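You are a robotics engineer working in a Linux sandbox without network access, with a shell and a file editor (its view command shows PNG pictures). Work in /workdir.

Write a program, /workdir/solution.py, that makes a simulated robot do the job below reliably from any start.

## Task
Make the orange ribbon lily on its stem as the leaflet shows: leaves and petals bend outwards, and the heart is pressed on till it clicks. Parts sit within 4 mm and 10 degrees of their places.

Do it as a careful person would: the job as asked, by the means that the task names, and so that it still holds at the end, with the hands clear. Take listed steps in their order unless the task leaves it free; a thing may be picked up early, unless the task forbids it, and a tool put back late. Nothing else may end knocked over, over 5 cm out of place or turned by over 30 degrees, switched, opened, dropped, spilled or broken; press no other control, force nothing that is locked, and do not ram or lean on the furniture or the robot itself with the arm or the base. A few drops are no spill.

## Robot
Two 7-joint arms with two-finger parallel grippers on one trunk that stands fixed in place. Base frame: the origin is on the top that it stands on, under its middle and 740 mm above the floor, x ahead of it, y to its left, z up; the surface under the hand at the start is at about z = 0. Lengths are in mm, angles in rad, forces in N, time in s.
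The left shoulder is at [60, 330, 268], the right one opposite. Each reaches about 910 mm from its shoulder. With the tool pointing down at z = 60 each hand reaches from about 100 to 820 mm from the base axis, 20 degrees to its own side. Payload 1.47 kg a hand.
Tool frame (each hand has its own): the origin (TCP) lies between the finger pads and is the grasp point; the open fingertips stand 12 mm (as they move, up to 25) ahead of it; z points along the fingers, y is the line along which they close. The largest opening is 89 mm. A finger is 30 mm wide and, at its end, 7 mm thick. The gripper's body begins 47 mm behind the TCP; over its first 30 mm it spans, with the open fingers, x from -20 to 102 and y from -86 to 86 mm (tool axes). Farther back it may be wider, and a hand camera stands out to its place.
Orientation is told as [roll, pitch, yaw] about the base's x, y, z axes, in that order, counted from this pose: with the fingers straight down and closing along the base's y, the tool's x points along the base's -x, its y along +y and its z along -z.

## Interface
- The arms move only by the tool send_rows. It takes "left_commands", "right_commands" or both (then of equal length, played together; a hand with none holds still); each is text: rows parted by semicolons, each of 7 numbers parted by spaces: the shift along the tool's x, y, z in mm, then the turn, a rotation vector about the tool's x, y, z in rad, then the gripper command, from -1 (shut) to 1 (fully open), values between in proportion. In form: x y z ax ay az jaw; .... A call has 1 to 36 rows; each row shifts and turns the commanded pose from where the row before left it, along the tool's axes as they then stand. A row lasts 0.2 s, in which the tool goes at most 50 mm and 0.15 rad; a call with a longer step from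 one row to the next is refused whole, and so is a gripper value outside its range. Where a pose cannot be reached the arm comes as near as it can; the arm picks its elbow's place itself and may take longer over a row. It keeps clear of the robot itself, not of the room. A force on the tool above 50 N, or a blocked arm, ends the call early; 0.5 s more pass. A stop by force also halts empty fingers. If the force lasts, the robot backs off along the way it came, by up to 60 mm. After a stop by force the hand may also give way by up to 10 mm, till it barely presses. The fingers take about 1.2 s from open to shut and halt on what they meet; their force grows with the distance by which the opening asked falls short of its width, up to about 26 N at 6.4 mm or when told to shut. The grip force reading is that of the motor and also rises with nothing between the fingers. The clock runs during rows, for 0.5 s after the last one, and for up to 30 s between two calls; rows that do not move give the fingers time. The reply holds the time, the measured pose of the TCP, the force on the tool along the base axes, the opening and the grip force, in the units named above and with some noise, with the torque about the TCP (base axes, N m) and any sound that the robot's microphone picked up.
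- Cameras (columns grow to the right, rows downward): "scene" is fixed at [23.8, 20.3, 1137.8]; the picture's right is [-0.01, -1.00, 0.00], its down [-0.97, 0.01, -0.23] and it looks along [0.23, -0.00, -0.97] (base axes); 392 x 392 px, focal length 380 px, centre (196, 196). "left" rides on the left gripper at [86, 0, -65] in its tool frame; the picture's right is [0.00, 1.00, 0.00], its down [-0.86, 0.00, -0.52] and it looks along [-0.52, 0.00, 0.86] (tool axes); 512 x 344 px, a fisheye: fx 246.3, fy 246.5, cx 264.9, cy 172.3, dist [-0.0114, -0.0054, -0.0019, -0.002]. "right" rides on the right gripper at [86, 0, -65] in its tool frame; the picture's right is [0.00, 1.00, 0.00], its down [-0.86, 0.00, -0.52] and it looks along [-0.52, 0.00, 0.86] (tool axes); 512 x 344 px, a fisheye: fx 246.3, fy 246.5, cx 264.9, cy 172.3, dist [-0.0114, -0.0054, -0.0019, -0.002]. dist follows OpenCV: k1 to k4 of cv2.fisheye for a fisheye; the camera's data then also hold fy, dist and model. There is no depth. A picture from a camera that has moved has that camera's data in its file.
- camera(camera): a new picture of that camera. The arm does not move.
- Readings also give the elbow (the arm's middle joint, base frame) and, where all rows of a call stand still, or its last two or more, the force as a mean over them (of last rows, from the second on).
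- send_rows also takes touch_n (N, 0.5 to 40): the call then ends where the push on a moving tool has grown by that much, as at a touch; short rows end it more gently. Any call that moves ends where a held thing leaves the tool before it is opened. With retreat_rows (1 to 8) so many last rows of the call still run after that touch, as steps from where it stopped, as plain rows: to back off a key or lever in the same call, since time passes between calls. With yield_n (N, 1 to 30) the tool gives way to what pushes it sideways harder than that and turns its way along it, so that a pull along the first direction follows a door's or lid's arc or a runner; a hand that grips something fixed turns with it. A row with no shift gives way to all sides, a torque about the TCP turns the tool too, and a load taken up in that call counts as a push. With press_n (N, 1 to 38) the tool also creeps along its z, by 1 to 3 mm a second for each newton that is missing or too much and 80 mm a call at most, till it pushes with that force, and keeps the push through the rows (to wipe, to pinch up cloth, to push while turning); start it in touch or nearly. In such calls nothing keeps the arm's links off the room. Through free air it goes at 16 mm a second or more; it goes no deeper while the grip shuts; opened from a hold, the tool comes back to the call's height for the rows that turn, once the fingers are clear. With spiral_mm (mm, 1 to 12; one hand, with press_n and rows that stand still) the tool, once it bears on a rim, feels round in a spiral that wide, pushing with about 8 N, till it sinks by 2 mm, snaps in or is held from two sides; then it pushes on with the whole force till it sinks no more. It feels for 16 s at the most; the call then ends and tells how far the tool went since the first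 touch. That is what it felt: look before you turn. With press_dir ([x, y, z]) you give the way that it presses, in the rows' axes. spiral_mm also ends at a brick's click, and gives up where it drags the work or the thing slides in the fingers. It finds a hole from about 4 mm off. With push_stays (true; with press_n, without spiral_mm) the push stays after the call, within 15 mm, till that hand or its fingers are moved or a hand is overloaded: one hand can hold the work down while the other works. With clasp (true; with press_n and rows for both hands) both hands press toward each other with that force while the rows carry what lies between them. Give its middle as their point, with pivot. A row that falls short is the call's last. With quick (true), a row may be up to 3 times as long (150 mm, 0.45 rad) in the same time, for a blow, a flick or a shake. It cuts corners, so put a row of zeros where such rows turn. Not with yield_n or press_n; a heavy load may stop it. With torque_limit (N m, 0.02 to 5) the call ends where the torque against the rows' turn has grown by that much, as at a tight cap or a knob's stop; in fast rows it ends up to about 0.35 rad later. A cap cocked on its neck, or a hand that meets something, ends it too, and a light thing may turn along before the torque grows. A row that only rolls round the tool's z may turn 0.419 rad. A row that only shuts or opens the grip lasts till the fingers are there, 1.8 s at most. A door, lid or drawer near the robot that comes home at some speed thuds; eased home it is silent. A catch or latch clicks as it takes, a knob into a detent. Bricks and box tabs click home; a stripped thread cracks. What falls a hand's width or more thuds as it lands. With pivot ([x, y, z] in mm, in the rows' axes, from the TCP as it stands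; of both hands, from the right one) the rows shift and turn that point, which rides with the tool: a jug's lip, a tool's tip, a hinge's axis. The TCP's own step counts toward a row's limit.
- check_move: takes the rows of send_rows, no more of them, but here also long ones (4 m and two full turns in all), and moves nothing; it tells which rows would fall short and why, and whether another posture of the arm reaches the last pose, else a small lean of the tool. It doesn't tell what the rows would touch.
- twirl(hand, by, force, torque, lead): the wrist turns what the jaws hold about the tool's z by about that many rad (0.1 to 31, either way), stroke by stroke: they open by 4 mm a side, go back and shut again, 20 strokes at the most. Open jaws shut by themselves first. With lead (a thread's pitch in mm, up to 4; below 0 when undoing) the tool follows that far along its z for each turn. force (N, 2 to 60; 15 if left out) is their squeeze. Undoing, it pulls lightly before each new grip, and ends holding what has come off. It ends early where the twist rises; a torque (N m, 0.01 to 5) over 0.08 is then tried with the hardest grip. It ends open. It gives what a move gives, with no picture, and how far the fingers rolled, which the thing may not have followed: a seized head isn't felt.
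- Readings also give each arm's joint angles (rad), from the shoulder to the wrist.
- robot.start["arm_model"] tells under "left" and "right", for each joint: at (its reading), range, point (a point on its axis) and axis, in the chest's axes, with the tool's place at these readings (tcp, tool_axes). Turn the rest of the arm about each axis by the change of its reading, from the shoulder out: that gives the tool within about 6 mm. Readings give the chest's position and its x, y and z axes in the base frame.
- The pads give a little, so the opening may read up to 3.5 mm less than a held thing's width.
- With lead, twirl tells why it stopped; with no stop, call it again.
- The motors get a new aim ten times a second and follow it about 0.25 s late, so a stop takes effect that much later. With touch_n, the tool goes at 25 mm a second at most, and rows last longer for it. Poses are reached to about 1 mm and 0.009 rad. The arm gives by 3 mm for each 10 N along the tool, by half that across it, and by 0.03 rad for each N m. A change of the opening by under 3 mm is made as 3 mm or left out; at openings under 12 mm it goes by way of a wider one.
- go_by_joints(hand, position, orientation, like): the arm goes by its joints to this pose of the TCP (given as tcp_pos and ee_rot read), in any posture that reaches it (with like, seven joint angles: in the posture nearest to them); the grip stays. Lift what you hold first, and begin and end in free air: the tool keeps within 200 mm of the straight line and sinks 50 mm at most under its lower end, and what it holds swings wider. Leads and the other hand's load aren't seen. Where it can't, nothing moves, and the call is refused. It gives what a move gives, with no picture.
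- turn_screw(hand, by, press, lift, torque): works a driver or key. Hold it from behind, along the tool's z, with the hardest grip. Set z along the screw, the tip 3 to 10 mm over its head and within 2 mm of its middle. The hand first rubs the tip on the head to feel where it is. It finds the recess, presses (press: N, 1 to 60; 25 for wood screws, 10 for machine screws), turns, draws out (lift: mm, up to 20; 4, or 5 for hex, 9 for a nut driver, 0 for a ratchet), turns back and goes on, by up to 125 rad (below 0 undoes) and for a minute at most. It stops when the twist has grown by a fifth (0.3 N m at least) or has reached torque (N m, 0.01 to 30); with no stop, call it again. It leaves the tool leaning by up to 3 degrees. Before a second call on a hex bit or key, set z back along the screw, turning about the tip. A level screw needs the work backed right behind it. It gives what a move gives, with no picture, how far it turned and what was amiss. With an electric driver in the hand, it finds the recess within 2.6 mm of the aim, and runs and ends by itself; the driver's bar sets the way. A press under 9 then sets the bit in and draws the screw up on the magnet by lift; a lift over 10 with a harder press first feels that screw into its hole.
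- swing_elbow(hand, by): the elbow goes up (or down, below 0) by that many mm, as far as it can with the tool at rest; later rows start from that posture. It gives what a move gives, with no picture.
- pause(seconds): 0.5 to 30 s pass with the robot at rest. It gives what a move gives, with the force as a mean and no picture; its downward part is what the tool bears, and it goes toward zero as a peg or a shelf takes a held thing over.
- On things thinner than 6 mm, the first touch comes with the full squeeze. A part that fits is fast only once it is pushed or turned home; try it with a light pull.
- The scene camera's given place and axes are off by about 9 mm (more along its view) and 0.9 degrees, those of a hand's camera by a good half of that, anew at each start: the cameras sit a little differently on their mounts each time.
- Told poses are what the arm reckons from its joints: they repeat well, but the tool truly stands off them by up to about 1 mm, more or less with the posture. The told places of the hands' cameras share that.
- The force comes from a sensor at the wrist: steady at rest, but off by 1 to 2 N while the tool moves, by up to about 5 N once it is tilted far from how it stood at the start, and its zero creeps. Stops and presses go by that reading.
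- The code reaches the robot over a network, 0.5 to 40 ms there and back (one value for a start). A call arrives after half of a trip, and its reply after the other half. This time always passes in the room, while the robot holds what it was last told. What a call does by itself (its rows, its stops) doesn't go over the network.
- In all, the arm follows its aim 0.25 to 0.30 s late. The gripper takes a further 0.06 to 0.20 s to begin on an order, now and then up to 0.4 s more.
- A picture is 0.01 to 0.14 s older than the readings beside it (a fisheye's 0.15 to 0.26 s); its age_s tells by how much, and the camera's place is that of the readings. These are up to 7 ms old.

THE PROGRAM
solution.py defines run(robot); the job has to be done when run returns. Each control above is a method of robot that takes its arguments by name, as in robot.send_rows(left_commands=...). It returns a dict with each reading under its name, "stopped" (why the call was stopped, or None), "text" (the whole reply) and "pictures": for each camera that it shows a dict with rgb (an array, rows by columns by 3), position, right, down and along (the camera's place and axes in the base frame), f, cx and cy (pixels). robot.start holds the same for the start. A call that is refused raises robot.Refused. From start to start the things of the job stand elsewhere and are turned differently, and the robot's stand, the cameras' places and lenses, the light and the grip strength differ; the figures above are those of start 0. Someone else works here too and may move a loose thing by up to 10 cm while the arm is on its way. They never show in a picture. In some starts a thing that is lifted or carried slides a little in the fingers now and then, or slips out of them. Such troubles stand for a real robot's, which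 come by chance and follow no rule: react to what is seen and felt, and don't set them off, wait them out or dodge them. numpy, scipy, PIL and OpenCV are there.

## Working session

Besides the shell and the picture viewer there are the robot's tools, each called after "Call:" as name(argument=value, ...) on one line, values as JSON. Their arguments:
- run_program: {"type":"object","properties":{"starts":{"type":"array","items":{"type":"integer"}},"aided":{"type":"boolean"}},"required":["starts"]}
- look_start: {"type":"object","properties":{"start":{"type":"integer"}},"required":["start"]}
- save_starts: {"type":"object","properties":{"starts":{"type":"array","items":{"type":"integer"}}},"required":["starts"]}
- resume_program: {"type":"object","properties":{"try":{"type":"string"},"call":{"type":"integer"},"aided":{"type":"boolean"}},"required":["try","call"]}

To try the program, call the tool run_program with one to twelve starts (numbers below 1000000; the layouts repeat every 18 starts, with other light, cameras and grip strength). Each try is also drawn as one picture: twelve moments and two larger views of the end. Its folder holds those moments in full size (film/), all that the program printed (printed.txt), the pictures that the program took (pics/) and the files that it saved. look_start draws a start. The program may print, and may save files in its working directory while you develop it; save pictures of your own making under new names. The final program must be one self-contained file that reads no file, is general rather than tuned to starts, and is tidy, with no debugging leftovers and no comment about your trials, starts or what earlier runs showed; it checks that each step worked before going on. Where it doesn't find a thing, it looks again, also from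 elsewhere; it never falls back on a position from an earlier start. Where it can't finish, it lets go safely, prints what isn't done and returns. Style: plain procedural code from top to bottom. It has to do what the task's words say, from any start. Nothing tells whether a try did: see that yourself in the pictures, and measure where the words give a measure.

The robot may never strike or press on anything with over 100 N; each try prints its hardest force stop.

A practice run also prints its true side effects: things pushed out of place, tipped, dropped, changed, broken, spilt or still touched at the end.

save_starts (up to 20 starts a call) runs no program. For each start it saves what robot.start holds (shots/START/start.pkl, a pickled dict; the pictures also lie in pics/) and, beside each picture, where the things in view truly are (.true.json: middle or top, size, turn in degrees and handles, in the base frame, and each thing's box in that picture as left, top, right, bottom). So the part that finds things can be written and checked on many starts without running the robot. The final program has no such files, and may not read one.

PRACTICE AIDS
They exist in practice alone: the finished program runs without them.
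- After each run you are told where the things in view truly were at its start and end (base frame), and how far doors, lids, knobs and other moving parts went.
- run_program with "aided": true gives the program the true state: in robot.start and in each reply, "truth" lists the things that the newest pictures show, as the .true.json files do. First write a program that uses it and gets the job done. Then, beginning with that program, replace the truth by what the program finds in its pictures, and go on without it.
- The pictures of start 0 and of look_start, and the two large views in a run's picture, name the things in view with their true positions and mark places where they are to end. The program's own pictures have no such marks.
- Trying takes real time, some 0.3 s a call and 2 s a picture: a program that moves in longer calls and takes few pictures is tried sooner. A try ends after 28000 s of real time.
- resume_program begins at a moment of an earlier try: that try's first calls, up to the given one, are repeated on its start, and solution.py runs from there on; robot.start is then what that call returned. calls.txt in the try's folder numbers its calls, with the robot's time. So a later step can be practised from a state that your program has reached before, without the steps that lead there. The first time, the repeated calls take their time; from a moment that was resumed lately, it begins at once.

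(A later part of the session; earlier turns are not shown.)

```bash
cd /workdir && cat src/m_hands.py
```

```text
# ---------------------------------------------------------------- taking parts

def force(hand):
    return reading(hand, "mean force" if f"{hand}_mean force" in STATE["reply"] else "force")


def refit(part, views, reach=0):
    """Measure a part anew, or find it within reach of where it was; tell whether the pictures show it."""
    kind, centre = part["kind"], sample_points(part).mean(0)
    standing = neighbours(centre, part)
    best = best_fit([thing_at(kind, part["T"])], views, (8, 5, 3, 2, 1.5), FREE, standing)
    if kind in RINGS:
        best = best_fit([best_ring(best, views, standing)], views, (2, 1.5), FREE, standing)
    if best["support"] < 0.8:
        rivals = [identify(views, centre, [kind], standing)]
        for pivot, spread in itertools.product((centre, apply(part["T"], TAB * Z)), np.linspace(0.05, 0.35, 20)):
            shift, rotation = STATE["chance"].normal(0, 1, (2, 3))
            rivals.append(thing_at(kind, pose(pivot + 1.5 * shift, turn(spread * rotation)) @ pose(-pivot) @ part["T"]))
        best_fit(rivals, views, (10, 7, 5, 3), FREE, standing)
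        best = best_fit([best, *sorted(rivals, key=merit_of)[-4:]], views, (5, 3, 2, 1.5), FREE, standing)
    if best["support"] < 0.6:
        best = max(best, identify(views, centre, [kind], standing, stray=25), key=merit_of)
    if best["support"] < 0.6 and reach:
        known = [thing for thing in THINGS if thing is not part]
        best = max([best, *find_parts(views, [kind], known, np.maximum(centre - reach, (-50, -900, 0)), centre + reach)], key=merit_of)
    if DEBUG: note('   refit', part['kind'], round(best['support'], 2), np.array(gap(best['T'], part['T'])), middle_of(best)); shot('refit', views, [best], standing)
    if best["support"] > 0.6:
        part["T"] = frame(best["T"][:3, 3], best["T"][:3, 2], part["T"][:3, 0]) if kind == "heart" else best["T"]
    return best["support"] > 0.6


def look_round(hand, points, distance, elevations, count, handy=None, earlier=()):
    """Pictures of these points from so many more sides."""
    views = list(earlier)
    set_opening(hand, FULL_OPENING)
    for _ in range(count):
        view = look_at(hand, points, distance, elevations, views, handy)
        views += [view] if view else []
    return views


def follow_racks(views, point):
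    """Measure anew the racks near a point, and move the parts in their slots along."""
    for rack in [thing for thing in THINGS if thing["kind"] in RACK_SLOTS and solid_distance(point, [thing["kind"]]) < 50]:
        found = best_fit([dict(rack)], views, (14, 10, 7, 5, 3, 2, 1.5), FLAT, neighbours(point, rack))
        if DEBUG: note('   rack', round(found['support'], 2), (found['T'] - rack['T'])[:3, 3])
        if found["support"] > 0.5:
            change = shifted(found["T"], (rack["T"] - found["T"])[2, 3] * Z) @ inverse(rack["T"])
            for thing in [thing for thing in THINGS if thing is rack or solid_distance(thing["T"][:3, 3], [rack["kind"]]) < -1]:
                thing["T"] = change @ thing["T"]
            mark_solids()
        STATE["stale"] |= found["support"] < 0.3


def follow_neighbours(views, part):
    """Measure anew the loose parts round a part, forget those that are gone, and enter those that have turned up."""
    centre = sample_points(part).mean(0)
    for near in [thing for thing in neighbours(centre, part) if thing["kind"] in PARTS and not thing["home"]]:
        if np.linalg.norm(sample_points(near) - centre, axis=1).min() < 70:
            found = best_fit([dict(near)], views, (8, 5, 3, 2, 1.5), FREE, neighbours(centre, near))
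            if DEBUG: note('   neighbour', near['kind'], round(found['support'], 2), round(found['sought']), np.array(gap(found['T'], near['T'])))
            if found["support"] > 0.6:
                near["T"] = grounded(found)[0]
            elif found["support"] < 0.5 and found["sought"] > 100:
                THINGS[:] = [thing for thing in THINGS if thing is not near]
    enter_parts(views, missing([*at_home(), part]), centre - 80, centre + 80, failures=1)


def examine(hand, part, handy):
    """Look at a loose part closely, and level the hand's frame on what the part rests on."""
    overhung = solid_distance(middle_of(part), ["flower"]) < 40
    distance, elevations = (205, (25, 40, 55)) if overhung else (175, (45, 60, 75))
    views = look_round(hand, sample_points(part), distance, elevations, 3, handy)
    if len(views) > 1:
        follow_racks(views, middle_of(part))
    if len(views) < 2 or STATE["stale"] or not refit(part, views, 130):
        STATE["stale"] = True
        return False
    part["T"], above = grounded(part)
    STATE[hand]["shift"] = STATE[hand]["shift"] - above * Z
    follow_neighbours([dict(view, camera=shifted(view["camera"], -above * Z)) for view in views], part)
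    if DEBUG: note('   above', round(above, 2))
    return True


def still_there(hand, thing, limit):
    """Check with one more picture that a thing is within a limit of where it was."""
    check, view = dict(thing), dict(look(hand), slack=0.01)
    standing = [near for near in neighbours(middle_of(thing), thing) if not near["home"] or thing["kind"] != "flower"]
    seen = fit([check], [view], (5, 4, 3, 2), [(1, 1, 1, 2, 2, 2)], standing)
    if DEBUG: note('   still there', thing['kind'], round(support(seen), 2), seen.sum((0, 1)), (check['T'] - thing['T'])[:3, 3])
    return seen[..., 1].sum() < 60 or support(seen) > 0.4 and gap(check["T"], thing["T"])[0] < limit


def reach_for(part, planner):
    """Go to the start of the best grasp to which there is a way, and return its plan."""
    for _ in range(4):
        plan = planner()
        if DEBUG: note('   plan', plan and (plan['hand'], 'seat' in plan, round(plan['cost'], 1), round(plan['width'], 1), (part['T'] @ plan['tool'])[:3, 2]))
        if not plan or go(plan["hand"], way_out(part["T"] @ plan["tool"]), (part["T"] @ plan["tool"],)):
            return plan
    return None


def grip(plan, part):
    """Shut the fingers on a part as planned; tell whether they hold something."""
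    hand, tool = plan["hand"], part["T"] @ plan["tool"]
    set_opening(hand, plan["opening"])
    rest = STATE[hand]["rest"] = force(hand)
    if not still_there(hand, part, 3) or not move(hand, way_out(tool, 4), step=10, touch_n=5):
        move(hand, way_out(tool))
        return False
    for back in (2.5, 1.5, 0.5, 0):
        step = np.round((way_out(tool, back) - tool_now(hand))[:3, 3])
        move(hand, shifted(aim(hand), step))
        if np.linalg.norm(force(hand) - rest) > 1.5:
            if DEBUG: note('   touched', back, force(hand) - rest)
            move(hand, shifted(aim(hand), -np.round(aim(hand)[:3, 2])))
            break
    if DEBUG: note('   at grasp', (tool_now(hand) - tool)[:3, 3], force(hand) - rest, reading(hand, 'opening'), plan['opening'])
    STATE[hand]["opening"] = 0.0
    move(hand, still=7)
    if DEBUG: note('   gripped', force(hand) - rest, reading(hand, 'opening'), round(plan['width'], 1), reading(hand, 'gripper_force'))
    if reading(hand, "opening") < 0.5:
        set_opening(hand, plan["opening"])
        move(hand, way_out(tool))
        return False
    held = inverse(plan["tool"])
    if part["kind"] in BLADES and 1.5 < reading(hand, "opening") < 5 and apply(plan["tool"], fingertip(0) * Z)[2] < 20:
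        # The jaws have turned the flat foot square to themselves.
        foot, face = apply(held, TAB * Z), held[:3, 0] * np.sign(held[1, 0])
        held = pose(foot * (1, 0, 1), turn(unit(np.cross(face, Y)) * np.arccos(face[1]))) @ pose(-foot) @ held
    STATE[hand].update(load=(part, held), sure="seat" in plan and abs(reading(hand, "opening") - plan["width"]) < 2.5)
    return True


def let_go(hand):
    """Open the fingers a little and draw them back."""
    opening = parted(STATE[hand]["load"][0]["kind"], reading(hand, "opening"))
    STATE[hand]["load"] = None
    set_opening(hand, opening)
    if DEBUG: note('   released', force(hand) - STATE[hand]['rest'], reading(hand, 'opening'))
    move(hand, way_out(aim(hand), 12), way_out(aim(hand)), step=12)


def lift(hand, way_up):
    """Lift a part that has just been gripped, and tell whether it came along. One that holds fast is not forced."""
    start = aim(hand)
    for height in (6, 12, 35):
        move(hand, shifted(start, height * way_up), step=height / 3)
        if DEBUG and abs((force(hand) - STATE[hand]['rest'])[2]) > 1: note('   lifting', height, force(hand) - STATE[hand]['rest'])
        if STATE[hand]["load"] and (force(hand) - STATE[hand]["rest"])[2] < -2.5:
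            if DEBUG: note('   HOLDS FAST', height, force(hand) - STATE[hand]['rest'])
            STATE["held fast"] += 1
            move(hand, start, step=5)
            let_go(hand)
            return False
    return bool(STATE[hand]["load"])


def pick_up(part):
    """Look at a loose part and lift it; return the hand that holds it, or None."""
    plan = plan_pick(part, HANDS)
    hand = plan["hand"] if plan else HANDS[int(middle_of(part)[1] < 0)]
    park(other(hand))
    if not examine(hand, part, part["T"] @ plan["tool"] if plan else None):
        return None
    for seat in seats_for(part["kind"]):
        if in_seat(part, seat):
            part.update(home=True, seat=seat)
            return None
    plan = reach_for(part, lambda: plan_pick(part, [hand]))
    if not plan:
        if middle_of(part)[2] < 70 and not in_slot(part):
            slide_clear(hand, part)
        return None
    way_up = part["T"][:3, 2] if in_slot(part) else Z
    return hand if grip(plan, part) and lift(hand, way_up) else None


def slide_clear(hand, part):
    """Slide a part that is too hemmed in for the fingers into the open, with the shut fingertips."""
    plan = plan_slide(part, hand)
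    if not plan:
        return
    set_opening(hand, 0)
    if go(hand, way_out(plan["tool"]), (plan["tool"],)):
        press = dict(press_n=2.5, press_dir=(-Z @ plan["tool"][:3, :3]).tolist())
        move(hand, plan["tool"], step=10, touch_n=3)
        move(hand, still=4, **press)
        if DEBUG: note('   sliding', plan['behind'], plan['way'], plan['tool'][:3, 3], plan['tool'][:3, 2], tool_now(hand)[:3, 3] - plan['tool'][:3, 3], force(hand))
        move(hand, shifted(tool_now(hand), plan["way"]), step=4, **press)
        if DEBUG: note('   slid', tool_now(hand)[:3, 3] - plan['tool'][:3, 3], force(hand))
        move(hand, way_out(shifted(tool_now(hand), -5 * unit(plan["way"]))), step=15)
        part["T"] = shifted(part["T"], 40 * unit(plan["way"]))


def lay_down(hand):
    """Put the held part down on a free spot of the top, if there is a way to one."""
    part, grip = STATE[hand]["load"]
    spots = level_grid(0, 20).reshape(-1, 3)
    spots = spots[box_distance(spots * (1, side(hand), 1), (140, -100, -1), (560, 560, 1)) < 0]
    room = np.minimum(solid_distance(spots + Z, set(SOLIDS) - {"table"}),
                      cKDTree([middle_of(thing) for thing in THINGS if thing is not part]).query(spots)[0] - 35)
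    options = []
    for k in np.argsort(STATE["chance"].random(len(spots)) * 10 - np.minimum(room, 90))[:12]:
        for yaw, lean in itertools.product(range(0, 360, 45), (-30, 0, 30)):
            tool = spin(Z, yaw) @ spin(Y, lean) @ pose(R=DOWN)
            points = apply(tool @ grip, part["shape"]["points"])
            height = 2 - min(points[:, 2].min(), apply(tool, gripper_points(30))[:, 2].min())
            tool = shifted(tool, spots[k] - points.mean(0) * (1, 1, 0) + height * Z)
            options.append(dict(tool=tool, cost=(points[:, 2].mean() + height) / 5 - min(room[k], 90) / 20))
    cramps = cramp(clearance(column(options, "tool"), 40, in_the_way(hand)))
    options = sorted((dict(option, cost=option["cost"] + cost) for option, cost in zip(options, cramps)), key=cost_of)
    for _ in range(8):
        plan = handiest(options, [hand], dict(T=pose()))
        options = [option for option in options if plan and gap(option["tool"], plan["tool"])[0] > 40]
        if plan and go(hand, shifted(plan["tool"], 40 * Z), (plan["tool"],)):
            move(hand, plan["tool"], step=10, touch_n=4)
            if DEBUG: note('   laid down', middle_of(part))
            STATE[hand]["load"] = None
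            set_opening(hand, max(reading(hand, "opening") + 12, 25))
            move(hand, way_out(aim(hand), 60), step=15)
            return


def show_part(hand):
    """Hold a part out, and let the other hand's camera measure how it sits in the fingers; tell whether that worked."""
    part = STATE[hand]["load"][0]
    if not any(go(hand, T) for T in plan_meeting(hand)[:3]) or not STATE[hand]["load"]:
        return False
    views = look_round(other(hand), sample_points(part), 175, (0, 20, 40, 60), 3)
    STATE[hand]["sure"] = len(views) > 1 and refit(part, views)
    STATE[hand]["load"] = part, inverse(tool_now(hand)) @ part["T"]
    return STATE[hand]["sure"]


def hand_over(hand):
    """Let the other hand take the held part so that it can be put in; tell whether it did."""
    part = STATE[hand]["load"][0]
    options = placings(part, pickings(part, GRASPS[part["kind"]], hand))
    plan = reach_for(part, lambda: handiest(options, [other(hand)], part))
    if DEBUG: note('   take over', reading(hand, 'opening'), plan and (round(plan['cost'], 1), round(plan['width'], 1), (part['T'] @ plan['tool'])[:3, 2]))
    if not plan or not grip(plan, part):
        return False
    let_go(hand)
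    return True


# ---------------------------------------------------------------- putting parts in

# Where to feel for a hole, one after the other: x and y in mm, and the turn in degrees.
FEELS = ((0, 0, 0), (0.7, 0, 0), (-0.7, 0, 0), (0, 0.7, 0), (0, -0.7, 0),
         (0.8, 0.8, 2), (-0.8, -0.8, 2), (0.8, -0.8, -2), (-0.8, 0.8, -2))


def move_flower(change):
    for thing in at_home():
        thing["T"] = change @ thing["T"]
    mark_solids()


def register(views, *standing):
    """Measure the whole flower anew, and settle the cameras on it; tell whether their pictures show it."""
    flower, settled = whole_flower(), [dict(view) for view in views]
    shown = support(fit([flower], settled, (7, 5, 3, 2, 1.5), [(0.2, 0.2, 2, 3, 3, 1)], standing))
    if DEBUG: note('   register', len(views), round(shown, 2), (flower['T'] - the('pot')['T'])[:3, 3], round(gap(flower['T'], the('pot')['T'])[1], 1))
    if shown > 0.4:
        move_flower(flower["T"] @ inverse(the("pot")["T"]))
        views[:] = settled
    return shown > 0.4


def find_flower(views):
    """Find the flower where it was or where it has been moved to; tell whether that worked."""
    if register([dict(view, slack=1.0) for view in best_views(views, the("pot")["T"][:3, 3] + 60 * Z, 6)]):
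        return True
    pot = find_pot(views)
    if DEBUG: note('   follow', pot and (round(pot['support'], 2), (pot['T'] - the('pot')['T'])[:3, 3], gap(pot['T'], the('pot')['T'])[1]))
    if pot:
        move_flower(pot["T"] @ inverse(the("pot")["T"]))
    return bool(pot)
< truncated lines 285-287 >
...hand):
    STATE["stale"] |= not find_flower(look_round(hand, np.array([the("pot")["T"][:3, 3] + 50 * Z]), 330, (55, 70), 4))


def measure(part, seat, views):
    """Measure a part and its seat finely in the same pictures; tell whether they show both."""
    base = seat["base"]
    found = [dict(part), dict(base, focus=seat["local"][:3, 3] + seat["depth"] * Z)]
    gives = [HELD, (0.2, 0.2, 1, 2, 2, 2) if base["kind"] == "pot" else (1, 1, 2, 2, 2, 2)]
    standing = neighbours(place_of(seat)[:3, 3], part, base)
    part_shown, seat_shown = map(support, fit(found, [dict(view) for view in views], (4, 3, 2, 1.5, 1.5), gives, standing))
    if DEBUG: note('   measure', len(views), round(part_shown, 2), round(seat_shown, 2), 'part', (found[0]['T'] - part['T'])[:3, 3], round(gap(found[0]['T'], part['T'])[1], 1), 'seat', (found[1]['T'] @ seat['local'] - place_of(seat))[:3, 3], round(gap(found[1]['T'], base['T'])[1], 1)); shot('measure', views, found, standing, part['T'][:3, 3])
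    if part_shown < 0.5 or seat_shown < 0.3:
        return False
    move_flower(found[1]["T"] @ inverse(base["T"]) if base["kind"] == "pot" else pose((found[1]["T"] - base["T"])[:3, 3]))
    part["T"], base["T"] = found[0]["T"], found[1]["T"]
    return True


def tilted_hearts(heart):
    """The heart tilted to all sides about its bud, by which the fingers hold it."""
    bud = heart["T"] @ pose(BALL_MIDDLE * Z)
    return [thing_at("heart", bud @ spin(Z, way) @ spin(X, tilt) @ spin(Z, -way) @ pose(-BALL_MIDDLE * Z))
            for tilt in (6, 12, 20) for way in range(0, 360, 60)]


def watch(hand, seat):
    """Let both cameras measure how the held part stands to its seat; tell whether that worked."""
    part, sides = STATE[hand]["load"][0], []
    points = np.array([part["T"][:3, 3], apply(part["T"], 12 * Z), place_of(seat)[:3, 3] + seat["depth"] * Z])
    for fewest in (2, 1):
        sides = look_round(other(hand), points, 200, (20, 35, 50, 65), 2, earlier=sides)
        views = [dict(view, slack=1.0) for view in sides] + [look(hand)]
        if len(sides) < fewest or not register(views, part):
            continue
        standing = neighbours(points[0], part)
        found = best_fit([dict(part)], views, (10, 7, 5, 3, 2, 1.5), HELD, standing)
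        found = best_fit([found, *tilted_hearts(found)], views, (5, 4, 3, 2, 1.5), HELD, standing) if part["kind"] == "heart" else found
        if DEBUG: note('   held', round(found['support'], 2), (found['T'] - part['T'])[:3, 3], round(gap(found['T'], part['T'])[1], 1))
        part["T"] = found["T"]
        if found["support"] < 0.62:
            refit(part, views)
        STATE[hand]["sure"] = measure(part, seat, views)
        if STATE[hand]["sure"]:
            STATE[hand]["load"] = part, inverse(tool_now(hand)) @ part["T"]
            return True
        carry(hand)
    return False


def has_room(hand, seat):
    """Tell whether the held part, as it now sits in the fingers, can go straight into its seat; the other arm makes way."""
    part, grip = STATE[hand]["load"]
    tool = place_of(seat) @ inverse(grip)
    distance, angle = gap(part["T"], shifted(place_of(seat), seat["hover"]))
    options = [option for option in placings_now(hand, -0.2) if gap(place_of(option["seat"]), place_of(seat))[1] < 1]
    if DEBUG and not (options and distance < 20 and angle < 20): note('   no room with this grip', len(options), distance, angle)
    if not options or distance > 20 or angle > 20 or not reachable(hand, tool):
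        return False
    balls, radii = arm_balls(hand, joints_now(hand)[None])
    swept = balls + np.array([(0, 0, 0), (tool - aim(hand))[:3, 3], (way_out(tool) - aim(hand))[:3, 3]])[:, None]
    return ball_gaps(swept, radii, *arm_balls(other(hand), joints_now(other(hand))[None])).min() > 20 or park(other(hand))


def trim(hand, point, goal, upright):
    """Bring a point of the tool frame right over a goal. The arm steps by whole millimetres, so tilts do the rest."""
    tilts = np.radians(list(itertools.product((0, -0.5, 0.5), repeat=3)))
    for _ in range(6):
        tool = tool_now(hand)
        error = goal - apply(tool, point)
        if np.linalg.norm(error[:2]) < 0.22:
            break
        rest = error - np.cross(tilts, tool[:3, :3] @ point)
        steps = np.round(rest)
        askew = np.degrees(np.linalg.norm(tilts + turn_vector(tool[:3, :3] @ upright.T), axis=1))
        k = np.argmin(np.linalg.norm((rest - steps)[:, :2], axis=1) + 0.04 * askew ** 2 + 0.02 * np.count_nonzero(tilts, 1))
        move(hand, pose(aim(hand)[:3, 3] + steps[k] * (1, 1, 0), turn(tilts[k]) @ aim(hand)[:3, :3]))


def insert(hand, seat):
    """Lower the held part into its seat by feel; tell whether it went all the way."""
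    part, grip = STATE[hand]["load"]
    if not move(hand, shifted(place_of(seat) @ inverse(grip), (seat["depth"] + 3) * Z), step=10):
        return False
    rest = force(hand)
    floor, deep_enough = (1, seat["short"] + 1) if seat["short"] else (-2.5, 2.2)
    for x, y, yaw in FEELS:
        goal = place_of(seat) @ pose((x, y, (part["T"] - place_of(seat))[2, 3])) @ spin(Z, yaw)
        if yaw:
            move(hand, goal @ inverse(grip))
        trim(hand, grip[:3, 3], goal[:3, 3], (goal @ inverse(grip))[:3, :3])
        if DEBUG: trace = []
        for _ in range(60):
            height, push = (part["T"] - place_of(seat))[2, 3], force(hand) - rest
            if DEBUG: trace.append(np.r_[apply(inverse(place_of(seat)), part['T'][:3, 3]), push @ place_of(seat)[:3, :3]])
            astray = np.linalg.norm((part["T"] - place_of(seat))[:2, 3]) > 2.5
            if push[2] > 2.5 or height < floor or astray or not STATE[hand]["load"]:
                break
            aside = np.linalg.norm(push[:2]) > 1.5
            move(hand, shifted(aim(hand), np.round(unit(push * (1, 1, 0))) if aside else -Z))
        if DEBUG: note('   feel', x, y, yaw, len(trace), '|'.join(' '.join(f'{v:.1f}' for v in t) for k, t in enumerate(trace) if k == 0 or np.abs(t[3:]).max() > 0.7 or k == len(trace) - 1))
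        if astray or height > seat["depth"] + 1.7 or not STATE[hand]["load"]:
            return False
        if height < deep_enough:
            break
        move(hand, shifted(aim(hand), 2 * Z))
    if seat["short"] and push[2] > 1:
        move(hand, shifted(aim(hand), 2 * Z))
    if DEBUG: note('   before release', (part['T'] - place_of(seat))[:3, 3], force(hand) - rest, reading(hand, 'opening')); STATE[hand]['rest'] = rest
    return height < deep_enough and bool(STATE[hand]["load"])


def occupant(kind, seat, views, *but):
    """The part that the pictures show in a seat; it has no support if it is found beside it."""
    leaning = [thing_at(kind, place_of(seat) @ pose(5 * Z) @ spin(Y, lean) @ pose(-5 * Z)) for lean in ((0, 4) if kind in BLADES else (0,))]
    standing = neighbours(place_of(seat)[:3, 3], *but)
    found = best_fit(leaning, [dict(view, slack=0.3) for view in views], (4, 3, 2, 1.5), (4, 4, 4, 1, 1, 2), standing)
    if DEBUG: note('   occupant', kind, round(found['support'], 2), round(found['sought']), in_seat(found, seat), apply(inverse(place_of(seat)), found['T'][:3, 3]), np.degrees(turn_vector(place_of(seat)[:3, :3].T @ found['T'][:3, :3])))
    return dict(found, seat=seat, support=found["support"] * in_seat(found, seat))


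def sits(part, seat, hand):
    """Check with both cameras that a part that has been let go sits in its seat."""
    views = [look(other(hand)), look(hand)]
    for second_look, enough in ((False, 0.55), (True, 0.45 if part["kind"] in BLADES else 0.3)):
        if second_look:
            park(hand)
            views = look_round(other(hand), sample_points(part), 200, (20, 35, 50, 65), 3)
        views = [dict(view, slack=1.0) for view in views]
        part["T"] = place_of(seat)
        register(views, part)
        found = occupant(part["kind"], seat, views, part)
        if DEBUG: shot('sits', views, [found], neighbours(middle_of(part), part))
        if found["support"] > enough and (second_look or found["sought"] > 70):
            part["T"] = found["T"]
            return True
    return False


def put_in(hand, seat):
    """Carry the held part over its seat, put it in and let go; tell whether it came to letting go."""
    part, grip = STATE[hand]["load"]
    tool = place_of(seat) @ inverse(grip)
    hover = shifted(tool, seat["hover"])
    STATE["clicked"] &= part["kind"] != "heart"
    if not go(hand, shifted(hover, 60 * Z), (hover, tool)) or not STATE[hand]["load"]:
        return False
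    if not (still_there(hand, whole_flower(), 6) and move(hand, hover, step=20, touch_n=5) and STATE[hand]["load"]
            and watch(hand, seat) and has_room(hand, seat) and insert(hand, seat)):
        move(hand, shifted(aim(hand), (hover[2, 3] + 60 - aim(hand)[2, 3]) * Z), step=10, touch_n=6)
        follow_flower(other(hand))
        return False
    let_go(hand)
    part.update(home=sits(part, seat, hand), seat=seat)
    return True


def press_home(heart):
    """Press the heart on with the shut fingertips till it clicks."""
    top = the("small ring")["T"][:3, 3] + (RING_HEIGHT + 2 + BALL_MIDDLE + BALL_RADIUS) * Z
    tools = np.array([pose(top + fingertip(0) * Z) @ spin(Z, yaw) @ pose(R=DOWN) for yaw in range(0, 360, 15)])
    cost = cramp(clearance(lifted(tools, -4 * Z), 0, neighbours(top, heart))) + whims(heart, len(tools))
    plan = handiest([dict(tool=tools[k], cost=cost[k]) for k in np.argsort(cost)], HANDS, dict(T=pose()))
    if not plan:
        return
    hand, tool = plan["hand"], plan["tool"]
    park(other(hand))
    if not go(hand, shifted(tool, 60 * Z), (tool,)):
        return
    set_opening(hand, 0)
    if still_there(hand, whole_flower(), 4) and move(hand, shifted(tool, 5 * Z), step=10, touch_n=5):
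        rest = force(hand)
        for _ in range(35):
            move(hand, shifted(aim(hand), np.round((tool - tool_now(hand))[:3, 3]) * (1, 1, 0) - Z))
            if DEBUG: note('   press', (tool_now(hand) - tool)[:3, 3], force(hand) - rest, STATE['clicked'])
            if STATE["clicked"] or (force(hand) - rest)[2] > 35 or (tool_now(hand) - tool)[2, 3] < -7:
                break
    move(hand, shifted(tool, 60 * Z), step=10)
    if not STATE["clicked"]:
        follow_flower(hand)
        # After a second press in vain the heart counts as loose, so it is looked at closely and, if need be, set anew.
        seated = not heart.get("pressed") and sits(heart, heart["seat"], hand)
        heart.update(home=seated, pressed=seated, failures=heart["failures"] + 1)


def install(part):
    """One attempt to get a part from where it is into a seat."""
    hand, last_chance = pick_up(part), part["failures"] + 3
    for _ in range(7):
        if not hand or not STATE[hand]["load"] or STATE["stale"]:
            break
        placing = STATE[hand]["sure"] and handiest(placings_now(hand), [hand])
        if DEBUG: note('   holding', hand, reading(hand, 'opening'), STATE[hand]['sure'], placing and round(placing['cost'], 1))
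        if placing and part["failures"] <= last_chance:
            park(other(hand))
            if put_in(hand, placing["seat"]):
                break
            part["failures"] += 1
        elif part["failures"] >= last_chance:
            break
        elif show_part(hand) and hand_over(hand):
            hand = other(hand)
        else:
            part["failures"] += 1


# ---------------------------------------------------------------- the job

def inspect():
    """Look at the flower from all round, note which seats are taken and what has fallen on it; tell whether the seats
    are as they were thought to be."""
    seated, views = at_home(), []
    for hand in HANDS:
        park(other(hand))
        views += look_round(hand, np.array([middle_of(thing) for thing in seated]), 250, (15, 35, 55), 3)
    views = [dict(view, slack=1.0) for view in views]
    if not register(views):
        STATE["stale"] = True
        return False
    for part in seated:
        if part["kind"] in BLADES:
            found = occupant(part["kind"], part["seat"], views, part)
            part["home"] = found["support"] > 0.38 or found["sought"] < 60
    if DEBUG: shot('inspect', views, seated[1:], [the('pot')])
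    for kind in missing(at_home())[:1]:
        for seat in seats_for(kind)[:None if kind in BLADES else 1]:
            found = occupant(kind, seat, views)
            if found["support"] > 0.55:
                THINGS.append(dict(found, home=True))
    enter_parts(views, missing(THINGS), the("pot")["T"][:3, 3] - 120, the("pot")["T"][:3, 3] + (120, 120, 230), failures=1)
    return all(thing["home"] for thing in seated) and len(at_home()) == len(seated)


def take_stock():
    """Look the whole top over again, and find the flower and the loose parts anew."""
    if DEBUG: note('STOCK')
    for hand in HANDS:
        set_opening(hand, FULL_OPENING)
    views = survey(320, 1)
    racks = find_racks(views)
    STATE["stale"] = not find_flower(views)
    for last in (False, True):
        THINGS[:] = at_home() + racks
        mark_solids()
        enter_parts(views, missing(THINGS), -np.inf, np.inf, failures=1)
        if last or STATE["stale"] or inspect():
            break


def still_to_do():
    return missing(at_home()) + ["press the heart home"] * (not STATE["clicked"]) + ["check the flower"] * (not STATE["checked"])


def work():
    """Do the next step again and again, till all is done or nothing has come of many attempts."""
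    fewest, attempts = len(still_to_do()), 0
    while still_to_do() and attempts < 20 and STATE["held fast"] < 8:
        to_do = still_to_do()
        if DEBUG: progress(to_do)
        loose = [thing for thing in THINGS if thing["kind"] == to_do[0] and not thing["home"]]
        holders = [hand for hand in HANDS if STATE[hand]["load"]]
        if holders:
            park(other(holders[0]))
            lay_down(holders[0])
        elif STATE["stale"] or to_do[0] in PARTS and not loose:
            take_stock()
        elif loose:
            part = min(loose, key=lambda thing: thing["failures"] + 0.5 * in_slot(thing))
            if DEBUG: note('PART', part['kind'], middle_of(part), 'slot' if in_slot(part) else '', part['failures'])
            install(part)
            part["failures"] += 1
        elif not STATE["clicked"]:
            press_home(the("heart"))
        else:
            STATE["checked"] = inspect()
        attempts = 0 if len(still_to_do()) < fewest else attempts + 1
        fewest = min(fewest, len(still_to_do()))
        STATE["stale"] |= attempts % 6 == 5


def run(robot):
    begin(robot)
    build_shapes()
    build_grasps()
    try:
        if get_bearings():
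            work()
    except robot.Refused as refusal:
        print(f"The robot refused a call: {refusal}")
    for hand in HANDS:
        if STATE[hand]["load"]:
            lay_down(hand)
        park(hand)
    print("Not done: " + ", ".join(still_to_do()) if still_to_do() else "The lily is finished.")
```

```bash
cd /workdir && cat src/j_plan.py
```

```text
# ---------------------------------------------------------------- grasps, and the room that they need

GRASPS, PINCHES = {}, {}


@functools.lru_cache
def gripper_points(opening):
    """Points all over a gripper: close together on the fingers, wider apart farther back."""
    points = []
    for k, (low, high) in enumerate(gripper_boxes(opening)):
        counts = np.ceil((high - low) / (7 if k < 4 else 22)).astype(int) + 1
        grid = np.stack(np.meshgrid(*map(np.linspace, low, high, counts)), -1).reshape(-1, 3)
        points.append(grid[np.sum((grid == low) | (grid == high), 1) > (k < 12) - (k < 2)])
    return np.vstack(points)


def gripper_distance(points, opening):
    """How far the nearest of each row of points, given in the tool frame, is from the gripper."""
    x, y, z = np.moveaxis(points.astype(np.float32), -1, 0)
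    nearest = np.full(x.shape[:-1], np.inf)
    for low, high in gripper_boxes(opening).astype(np.float32):
        beyond = [np.maximum(np.maximum(a - v, v - b), 0) for v, a, b in zip((x, y, z), low, high)]
        nearest = np.minimum(nearest, (beyond[0] ** 2 + beyond[1] ** 2 + beyond[2] ** 2).min(-1, initial=1e6))
    return np.sqrt(nearest)


def points_of(things, centre):
    """Points on these things round a centre, thinned out with the distance from it."""
    points = np.vstack([np.zeros((0, 3))] + [apply(thing["T"], thing["shape"]["points"])
                                             for thing in things if "points" in thing["shape"]])
    distance = np.linalg.norm(points - centre, axis=1)
    points, size = points[distance < 300], np.select([distance < 45, distance < 80], [2, 4], 9)[distance < 300]
    return points[np.unique(np.column_stack([np.round(points / size[:, None]), size]), axis=0, return_index=True)[1]]


def clearance(tools, openings, things, least=0.5):
    """For many tool poses, the room between the gripper and the solids or things; it is exact only above least."""
    room = np.zeros(len(tools))
    if not len(tools):
        return room
    centre = tools[:, :3, 3].mean(0)
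    span = np.linalg.norm(tools[:, :3, 3] - centre, axis=1).max()
    obstacles = points_of(things, centre)
    solids = [name for name in SOLIDS if name != "flower" and solid_distance(centre, [name]) < span + 320]
    for opening in np.unique(openings):
        chosen = np.flatnonzero(np.broadcast_to(openings, room.shape) == opening)
        for rows in np.array_split(chosen, len(chosen) // 150 + 1):
            points = gripper_points(opening) @ tools[rows, :3, :3].transpose(0, 2, 1) + tools[rows, None, :3, 3]
            room[rows] = points[..., 2].min(1)
            points, rows = points[room[rows] > least], rows[room[rows] > least]
            room[rows] = solid_distance(points, solids).min(1)
            rows = rows[room[rows] > least]
            local = (obstacles - tools[rows, None, :3, 3]) @ tools[rows, :3, :3]
            room[rows] = np.minimum(room[rows], gripper_distance(local, opening))
    return room


def rated(kind, tips):
    """Make grasps of these poses of the fingertips in a part's frame: centred on what lies between the pads, and
    the cheaper the more of the part the pads touch."""
    if len(tips) > 100:
        return [grasp for first in range(0, len(tips), 100) for grasp in rated(kind, tips[first:first + 100])]
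    x, y, z = np.moveaxis((SHAPES[kind]["points"] - tips[:, None, :3, 3]) @ tips[:, :3, :3], -1, 0)
    margin = np.minimum(15 - np.abs(x), np.minimum(-z, z + 38))
    low, high = np.where(margin > 0, y, 40).min(1), np.where(margin > 0, y, -40).max(1)
    touch = np.min([np.sum(ramp(margin, 0, 4) * np.exp(-np.abs(y - edge[:, None])), 1) for edge in (low, high)], 0)
    width = np.maximum(high - low, 0)
    opening = np.maximum(2 * np.round(width / 2) + 7, 13)
    centre = np.column_stack([0 * width, (low + high) / 2, -fingertip(width)])
    local = np.stack([x, y, z], -1) - centre[:, None]
    free = touch > 0.25
    for size in np.unique(opening[free]):
        rows = free & (opening == size)
        free[rows] = gripper_distance(local[rows], size) > 2
    tools = lifted(tips, times(tips[:, :3, :3], centre))
    return [dict(tool=tools[k], width=width[k], opening=opening[k], cost=3 / touch[k] ** 0.8) for k in np.flatnonzero(free)]


def build_grasps():
    """The grasps with which parts can be put in: blades by their edges, rings by the rim, the heart by its bud.
    Where a blade is hemmed in, it can also be pinched by its faces."""
    for kind in PARTS:
        if kind in BLADES:
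            points, turns = [blade_point(kind, along, 1.0) * (1, 0, 1) for along in (0.43, 0.56, 0.68)], (0, 180)
        else:
            points, turns = ([8.2 * Z], range(0, 360, 30)) if kind in RINGS else ([BALL_MIDDLE * Z], (0, 180))
        spots = ((0, 0, 8), (0, 0, 3), (7, 0, 6), (-7, 0, 6), (11, 0, 3), (-11, 0, 3))
        if kind not in GRASPS:
            GRASPS[kind] = rated(kind, np.array([
                pose(point) @ spin(Z, angle) @ spin(Y, lean) @ pose(spot)
                for point, angle, lean, spot in itertools.product(points, turns, range(0, 360, 12), spots)]))
    for kind in BLADES:
        tips = []
        for along, across in itertools.product((0.2, 0.4, 0.6, 0.8), (-1.0, 1.0)):
            edge, rib, onward = blade_point(kind, np.array([along, along, along + 0.05]), np.array([across, 0, 0]))
            tips += [frame(edge, rib - edge, onward - rib) @ spin(Z, flip) @ spin(Y, lean) @ spin(X, tilt) @ pose(depth * Z)
                     for flip, lean, tilt, depth in itertools.product((0, 180), range(-90, 91, 30), (-15, 0, 15), (6, 10))]
        PINCHES[kind] = [dict(grasp, cost=grasp["cost"] + 5) for grasp in rated(kind, np.array(tips)) if grasp["width"] < 12]


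def makeshift_grasps(part):
    """Grasps from above across a lying blade or heart: on its foot, to pass it on, or anywhere else, to move it."""
    kind, T = part["kind"], part["T"]
    if kind in RINGS or T[2, 2] > 0.97:
        return []
    spine = [(pose(height * Z), Z) for height in (-5, -1, 3, 6)]
    for along in (0.3, 0.6, 0.9) * (kind in BLADES):
        here, onward = blade_point(kind, np.array([along, along + 0.05]), 0.0)
        spine.append((pose(here), onward - here))
    tips = []
    for place, way in spine:
        way = unit(T[:3, :3] @ way)
        for yaw, lean, tilt in itertools.product((0, 20, 160, 180, 200, 340), (-25, 0, 25), (-20, -10, 0, 10, 20)):
            tool = frame((T @ place)[:3, 3], -Z, way) @ spin(Z, yaw) @ spin(Y, lean) @ spin(X, tilt)
            reach = 12 * (place[2, 3] < 10) * (way @ tool[:3, 2])
            tips += [tool @ pose((reach + depth) * Z) for depth in (1, 2, 3, 4.5, 7)]
    return rated(kind, inverse(T) @ np.array(tips))


def chance_grasps(part, count=12000):
    """Grasps at random from all sides, for a part that has come to lie awkwardly."""
    yaw, lean, tilt, aside, depth = STATE["chance"].uniform((0, -70, -30, -13, 2), (360, 70, 30, 13, 10), (count, 5)).T
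    tips = np.tile(np.eye(4), (count, 1, 1))
    tips[:, :3, :3] = Rotation.from_euler("ZYX", np.column_stack([yaw, lean, tilt]), degrees=True).as_matrix() @ DOWN
    spots = STATE["chance"].choice(apply(part["T"], part["shape"]["points"]), count)
    tips = lifted(tips, spots + times(tips[:, :3, :3], np.column_stack([aside, 0 * aside, depth])))
    return [dict(grasp, cost=grasp["cost"] + 5) for grasp in rated(part["kind"], inverse(part["T"]) @ tips)]


def column(grasps, name):
    return np.array([grasp[name] for grasp in grasps])


def cost_of(option):
    return option["cost"]


def lifted(poses, by):
    poses = poses.copy()
    poses[..., :3, 3] += by
    return poses


def way_out(tools, distance=45):
    return lifted(tools, -distance * tools[..., :3, 2])


def cramp(room):
    """The cost of having little room."""
    return np.where(room > 0.7, 4 / (np.maximum(room, 0) + 0.5), np.inf)


def lean_cost(tools):
    return 1.5 * (1 + tools[..., 2, 2]) + 4 * np.maximum(0, tools[..., 2, 0])


def pose_key(hand, T):
    return hand, np.round(T[:3] * (4, 4, 4, 1 / 15)).astype(int).tobytes()


def arm_cost(hand, *tools):
    """The cost of the best postures for these tool poses."""
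    total = 0
    for T in tools:
        key = pose_key(hand, T)
        if key not in STATE["arm costs"]:
            STATE["arm costs"][key] = min(good_postures(hand, T, alone=True)[1], default=np.inf)
        total += STATE["arm costs"][key]
        if total == np.inf:
            break
    return total


# ---------------------------------------------------------------- the places on the flower

def the(kind):
    return next(thing for thing in THINGS if thing["kind"] == kind)


def seats_for(kind):
    """The vacant places of a kind of part, as the leaflet shows them: on what each lies and where, how deep the part
    goes in, and from where it is best looked at before."""
    if "leaf" in kind:
        angle, hover = (0, (10, 0, 29)) if kind == "long leaf" else (90, (14, 0, 27))
        distance, _, top = SOCKETS[angle]
        base, place, angles, depth = "pot", (distance, 0, top - SLOT_DEPTH), (angle, angle + 180), SLOT_DEPTH
    elif kind == "large ring":
        base, place, angles, depth, hover = "pot", SHOULDER * Z, range(0, 360, 60), PIN_TOP - SHOULDER, (0, 0, 45)
    elif kind == "small ring":
        base, place, angles, depth, hover = "pot", (SHOULDER + RING_HEIGHT) * Z, range(45, 360, 90), PIN_TOP - SHOULDER - RING_HEIGHT, (0, 0, 32)
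    elif kind == "heart":
        base, place, angles, depth, hover = "small ring", (RING_HEIGHT + 2) * Z, range(0, 360, 15), 7.6, (0, 0, 32)
    else:
        base = "large ring" if kind == "wide petal" else "small ring"
        _, count, distance, _ = RINGS[base]
        place, angles, depth, hover = (distance, 0, RING_HEIGHT - SLOT_DEPTH), range(0, 360, 360 // count), SLOT_DEPTH, (4, 0, 24)
    feet = np.array([thing["T"][:3, 3] for thing in at_home()])
    # The heart is let go short of its seat, where the fingers still have room between the petals.
    seats, short = [], 5 if kind == "heart" else 0
    for angle in angles:
        local = spin(Z, angle) @ pose(place)
        T = the(base)["T"] @ local
        if np.linalg.norm(feet - T[:3, 3], axis=1).min() > 5:
            seats.append(dict(base=the(base), local=local, depth=depth, hover=T[:3, :3] @ hover, short=short))
    return seats


def place_of(seat):
    return seat["base"]["T"] @ seat["local"]


def in_seat(part, seat):
    """Is a part, as last measured, in this seat?"""
    T = place_of(seat)
    return gap(part["T"], T)[0] < 3 and differ(part["kind"], part["T"][:3, :3], T[:3, :3]) < 9


# ---------------------------------------------------------------- choosing how to take a part and where to put it

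def whims(part, count):
    """Random costs, so that a part is tried in another way after each failure."""
    return STATE["chance"].random(count) * 2 * min(part["failures"], 3)


def pickings(part, grasps, holder=None):
    """Those grasps for which there is room where the part is now, with the cost of that added, the cheapest first."""
    others = neighbours(middle_of(part), part) + ([gripper_of(holder)] if holder else [])
    tools, openings = part["T"] @ column(grasps, "tool"), column(grasps, "opening")
    cost = column(grasps, "cost") + whims(part, len(grasps))
    cost += np.where(tools[:, 2, 2] < (0.6 if holder else -0.2), lean_cost(tools), np.inf)
    for poses, share in ((tools, 1), (way_out(tools), 0.2), (lifted(tools, 30 * Z), 0.2))[:2 if holder else 3]:
        rows = np.flatnonzero(np.isfinite(cost))
        cost[rows] += share * cramp(clearance(poses[rows], openings[rows], others))
    return [dict(grasps[k], cost=cost[k]) for k in np.argsort(cost) if cost[k] < np.inf]


def parted(kind, width):
    """The opening that lets go of a part; the heart leaves the fingers little room between the petals."""
    return np.maximum(width + (3.3 if kind == "heart" else 4.5), 12.5)


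def placings(part, grasps, leeway=1, spare=0.7):
    """The ways to bring a part to a seat with these grasps and let go there, with that cost added, the cheapest first.
    With more leeway the fingers may brush the petals where a part is let go short of its seat. Some room is kept
    spare for what a closer look may show."""
    seats, options = seats_for(part["kind"]), []
    for seat in seats * bool(grasps):
        others = neighbours(place_of(seat)[:3, 3], part)
        tools = lifted(place_of(seat) @ column(grasps, "tool"), leeway * seat["short"] * Z)
        openings = 2 * np.round(parted(part["kind"], column(grasps, "width")) / 2 - 0.2)
        cost = column(grasps, "cost") + whims(part, 1) + np.where(tools[:, 2, 2] < 0.1, lean_cost(tools), np.inf)
        cost[np.argsort(cost)[2400 // max(len(seats), 4):]] = np.inf
        for poses, share in ((tools, 2), (lifted(tools, seat["depth"] * Z), 1), (way_out(tools), 0.2),
                             (lifted(tools, seat["hover"]), 0.5), (lifted(tools, seat["hover"] + 50 * Z), 0.2)):
            rows = np.flatnonzero(np.isfinite(cost))
            cost[rows] += share * cramp(clearance(poses[rows], openings[rows], others) - spare)
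        options += [dict(grasps[k], cost=cost[k], seat=seat) for k in np.flatnonzero(np.isfinite(cost))]
    return sorted(options, key=cost_of)


def handiest(options, hands, part=None):
    """The cheapest option once the arm's postures count too: at the option's seat, and at the part if it is given."""
    best = None
    for option in options[:400]:
        if best and option["cost"] + 1 > best["cost"]:
            break
        tools = [part["T"] @ option["tool"], way_out(part["T"] @ option["tool"])] if part else []
        if "seat" in option:
            tool = place_of(option["seat"]) @ option["tool"]
            tools += [tool, shifted(tool, option["seat"]["hover"] + 60 * Z)]
        for hand in hands:
            cost = option["cost"] + arm_cost(hand, *tools) / 2
            if cost < (best["cost"] if best else np.inf):
                best = dict(option, cost=cost, hand=hand)
    return best


def room_between(first, seconds):
    """The room between a gripper at one grasp of a part, and the other gripper at each of these grasps."""
    points = apply(first["tool"], gripper_points(first["opening"]))
    tools, openings = column(seconds, "tool"), column(seconds, "opening")
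    local = (points - tools[:, None, :3, 3]) @ tools[:, :3, :3]
    room = np.zeros(len(seconds))
    for opening in np.unique(openings):
        room[openings == opening] = gripper_distance(local[openings == opening], opening)
    return room


def plan_pick(part, hands):
    """How to take a loose part: so that it can go straight to its seat, be passed to the other hand, or at least be
    laid down where there is more room."""
    proper = pickings(part, GRASPS[part["kind"]])
    direct = handiest(placings(part, proper), hands, part)
    if direct and direct["cost"] < 12:
        return direct
    makeshift = makeshift_grasps(part) + PINCHES.get(part["kind"], [])
    firsts = sorted(proper[:60] + (pickings(part, makeshift)[:200] if makeshift else []), key=cost_of)
    if not handiest(firsts, hands, part):
        firsts = pickings(part, chance_grasps(part))[:200]
    seconds = list({id(option["tool"]): option for option in placings(part, GRASPS[part["kind"]])[::-1]}.values())
    seconds = sorted(seconds, key=cost_of)[:120]
    plans = [direct] * bool(direct)
    for first in firsts * bool(seconds):
        limit = min(map(cost_of, plans), default=np.inf) - 1
        if first["cost"] + 3 + seconds[0]["cost"] < limit:
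            onward = column(seconds, "cost") + 2 * cramp(room_between(first, seconds) - 0.7)
            option = dict(first, cost=first["cost"] + 3 + min(onward.min(), 25))
            plans += filter(None, [option["cost"] < limit and handiest([option], hands, part)])
    return min(plans, key=cost_of, default=None)


def plan_slide(part, hand):
    """How to slide a part towards the most room: with the shut fingertips behind it, or else with their pads on it."""
    points, others = apply(part["T"], part["shape"]["points"]), neighbours(middle_of(part), part)
    centre, floor = sample_points(part).mean(0), max(points[:, 2].min(), 0)
    ways = np.array([apply(spin(Z, angle), X) for angle in range(0, 360, 15)])
    moved = points[::4] + (ways[:, None] * np.array([4, 10, 25, 50])[:, None])[:, :, None]
    obstacles = cKDTree(np.vstack([points_of(others, centre), [(0, 0, -1000)]]))
    room = np.minimum(obstacles.query(moved)[0], solid_distance(moved, set(SOLIDS) - {"table", "flower"})).min(2)
    turns = np.array([spin(Z, yaw) @ spin(Y, lean) @ spin(X, tilt) @ pose(R=DOWN) for tilt, yaw, lean in
                      itertools.product((0, -20, 20, -35, 35, -50, 50), range(0, 360, 30), (-35, -17, 0, 17, 35))])
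    lowest = np.column_stack([-np.sign(turns[:, 2, :2].round(2)) * (16, 7), np.full(len(turns), fingertip(0))])
    turns = lifted(turns, -times(turns[:, :3, :3], lowest))
    top = points[np.linalg.norm((points - centre)[:, :2], axis=1) < 12, 2].max(initial=floor)
    options = []
    for way, spare in sorted(zip(ways, np.minimum(room, 50).mean(1)), key=lambda pair: -pair[1])[:13]:
        offsets = (points - centre) @ np.array([way, np.cross(Z, way)]).T
        rear = offsets[np.abs(offsets[:, 1]) < 12, 0].min(initial=0)
        for back, height, count in ((9 - rear, floor + 2, len(turns)), (20 - rear, floor + 2, len(turns)), (0, top, 60)):
            tools, stroke = lifted(turns[:count], np.r_[(centre - back * way)[:2], height]), (back + rear + 50 if back else 50) * way
            cost = 8 * lean_cost(tools) + 8 * (not back) - spare / 3 + whims(part, 1) + whims(part, count)
            for poses, things in ((tools, others + [part] * bool(back)), (way_out(tools), others),
                                  (lifted(tools, stroke / 2), others), (lifted(tools, stroke), others)):
                rows = np.flatnonzero(np.isfinite(cost))
                cost[rows] += cramp(clearance(poses[rows], 0, things))
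            options += [dict(tool=tools[k], cost=cost[k], way=stroke, behind=back) for k in np.flatnonzero(np.isfinite(cost))]
    return handiest(sorted(options, key=cost_of), [hand], dict(T=pose()))


def grasp_now(hand):
    width = float(reading(hand, "opening"))
    return dict(tool=inverse(STATE[hand]["load"][1]), width=width, opening=max(2 * round(width / 2) + 7, 13), cost=0.0)


def placings_now(hand, spare=0.7):
    """The ways to bring the held part to a seat as it sits in the fingers."""
    return placings(STATE[hand]["load"][0], [grasp_now(hand)], 2.2, spare)


def plan_meeting(hand):
    """A pose in free air in which the other hand can take the held part over, or else at least look at it."""
    part, grip = STATE[hand]["load"]
    grasps = GRASPS[part["kind"]]
    costs = 2 * cramp(room_between(grasp_now(hand), grasps) - 0.7)
    free = [dict(grasp, cost=grasp["cost"] + cost) for grasp, cost in zip(grasps, costs) if cost < np.inf]
    second = handiest(placings(part, free), [other(hand)])
    relative = {hand: pose(), other(hand): grip @ second["tool"]} if second else {hand: pose()}
    spots = np.array(list(itertools.product((200, 280, 360, 440), range(-240, 241, 60), (150, 220, 300, 380))))
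    spots = spots[solid_distance(spots) > 125]
    turns = np.array([pose(R=R) for R in Rotation.random(1500, random_state=0).as_matrix()])
    cost = sum(lean_cost(turns @ T) + 2 * side(which) * (turns @ T)[:, 1, 2] * (1 + ((turns @ T)[:, 1, 2] * side(which) > 0))
               + 3 * np.maximum(0, (turns @ T)[:, 2, 2] + 0.3) + np.maximum(0, -(turns @ T)[:, 0, 2]) for which, T in relative.items())
    cost = cost[:, None] + spots[:, 2] / 150 + np.abs(spots[:, 1]) / 150 + whims(part, len(spots))
    options = []
    for k, j in zip(*np.unravel_index(np.argsort(cost, None)[:400], cost.shape)):
        tools = {which: pose(spots[j]) @ turns[k] @ T for which, T in relative.items()}
        if len(options) > 2 and cost[k, j] + 2 > min(option[0] for option in options):
            break
        total = cost[k, j] + sum(arm_cost(which, T, way_out(T)) / 2 for which, T in tools.items())
        if total < np.inf and clearance(np.array([*tools.values()]), 89, neighbours(spots[j], part), 30).min() > 30:
            options.append((total, tools[hand]))
    return [T for _, T in sorted(options, key=lambda option: option[0])]
```

```bash
cd /workdir && cat q4.py q7.py cpl.py; ls; cat ed.py
```

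```text
from cpl import *
from sv import load,find
def chance_grasps(part,n=6000):
    ch=STATE['chance']; points=apply(part['T'],part['shape']['points'])
    yaw,lean,tilt,depth=ch.uniform((0,-70,-30,2),(360,70,30,10),(n,4)).T
    R=Rotation.from_euler('ZYX',np.column_stack([yaw,lean,tilt]),degrees=True).as_matrix()@DOWN
    tips=np.tile(np.eye(4),(n,1,1)); tips[:,:3,:3]=R
    tips[:,:3,3]=ch.choice(points,n)+times(R,np.column_stack([ch.uniform(-13,13,n),0*yaw,depth]))
    return rated(part['kind'],inverse(part['T'])@tips)
def case(run,s,n,xy,spec=None,kind=None):
    cp(run,s,n)
    if spec:
        views=load(find(spec))[0]; c=the('pot')['T'][:3,3]
        THINGS[:]=[t for t in THINGS if t['home'] or t['kind'] in RACK_SLOTS or np.linalg.norm((middle_of(t)-c)[:2])>130]
        part=find_parts(views,[kind],THINGS,c-(110,110,0),c+(110,110,230))[0]; THINGS.append(part); return part
    return near(*xy)
CASES=[(30,40,1869,(522,253)),(30,47,1106,(376,219)),(31,51,2509,(252,7)),(31,54,1315,(59,-24)),(31,52,1399,0,'31/52:1399','wide petal'),(31,49,765,0,'31/49:765','small ring'),(27,35,973,(340,148))]
if __name__=='__main__':
  for c in CASES:
    part=case(*c); print(c[1],part['kind'],middle_of(part),round(np.linalg.norm((middle_of(part)-the('pot')['T'][:3,3])[:2])),'plan',(plan_pick(part,HANDS) or {}).get('cost'))
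    t=time.time(); g=chance_grasps(part); p=pickings(part,g); print('  ',len(g),len(p),round(time.time()-t,1))
    for o in p[:3]:
        T=part['T']@o['tool']; print('    ',round(o['cost'],1),round(o['width'],1),T[:3,3],T[:3,2],T[:3,1],[round(float(arm_cost(h,T)),1) for h in HANDS])
from q4 import *
for c in CASES+[(30,44,700,(262,474))]:
    part=case(*c); t=time.time(); p=plan_pick(part,HANDS); print(c[1],part['kind'],middle_of(part),'pot',the('pot')['T'][:2,3],'plan',p and round(p['cost'],1),round(time.time()-t))
    for f in (0,3):
        part['failures']=f; t=time.time(); p=plan_slide(part,HANDS[int(middle_of(part)[1]<0)])
        print('    ',p and (round(p['cost'],1),round(p['behind']),p['way'],p['tool'][:3,3],p['tool'][:3,2]),round(time.time()-t))
from dev import *
class R: n=0
def cp(run,start,n=None):
    fs=sorted(glob.glob(f'/workdir/runs/{run:03d}_start{start}/cp/0*.pkl')); f=fs[-1] if n is None else [f for f in fs if int(f[-9:-4])<=n][-1]
    st,reply,th,so,ar,n=pickle.load(open(f,'rb'))
    if not SHAPES: build_shapes()
    if not GRASPS: build_grasps()
    STATE.update(st); STATE.update({'reply':reply,'arm costs':{}}); THINGS[:]=[dict(t,shape=SHAPES[t['kind']]) for t in th]; SOLIDS.clear(); SOLIDS.update(so); ARMS.update(ar)
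    for t in THINGS:
        if 'seat' in t: t['seat']=dict(t['seat'],base=the(t['seat']['base']['kind']))
    return n
def near(*xy): return min(THINGS,key=lambda t:np.linalg.norm(middle_of(t)[:len(xy)]-xy))
ba.py
ba_006_start0_left.pkl
ba_006_start0_right.pkl
ba_006_start18_left.pkl
ba_006_start18_right.pkl
ba_left.pkl
ba_right.pkl
cache
cpl.py
dev.py
dg.sh
e.py
e1.py
e2.py
e3.py
e4.py
e5.py
e6.py
e7.py
ed.py
fing.pkl
fv_006_start0_left.pkl
fv_006_start0_right.pkl
fv_006_start18_left.pkl
fv_006_start18_right.pkl
geo.py
gq.py
lg.sh
m1.py
mk.sh
mont.py
o.txt
o1
o2
off.py
p1.py
par0.pkl
par1.pkl
par2.pkl
par3.pkl
par_pot.pkl
par_rest.pkl
par_wide.pkl
pics
q1.py
q10.py
q2.py
q3.py
q4.py
q5.py
q6.py
q7.py
q8.py
q9.py
runs
shots
shp.py
shp2.py
shp3.py
sim.py
sm.py
sol016.py
sol023.py
sol025.py
sol026.py
sol027.py
sol030.py
solution.py
src
src_old
st.py
start0
sv.py
sw.py
sw2.py
sw3.py
t.py
t10.py
t11.py
t12.py
t13.py
t14.py
t15.py
t16.py
t17.py
t18.py
t2.py
t3.py
t4.py
t5.py
t6.py
t7.py
t8.py
t9.py
truth.py
und.py
v
why.sh
x1.py
x10.py
x11.py
x12.py
x13.py
x2.py
x3.py
x4.py
x5.py
x6.py
x7.py
x8.py
x9.py
xdev.py
xl2.py
xlib.py
def sub(f,*pairs):
    s=open('/workdir/src/'+f).read()
    for a,b in zip(pairs[::2],pairs[1::2]):
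        assert s.count(a)==1,(f,a,s.count(a))
        s=s.replace(a,b)
    open('/workdir/src/'+f,'w').write(s)
def between(f,a,b,new):
    s=open('/workdir/src/'+f).read(); i=s.index(a); j=s.index(b,i) if b else len(s)
    open('/workdir/src/'+f,'w').write(s[:i]+new+s[j:])
```

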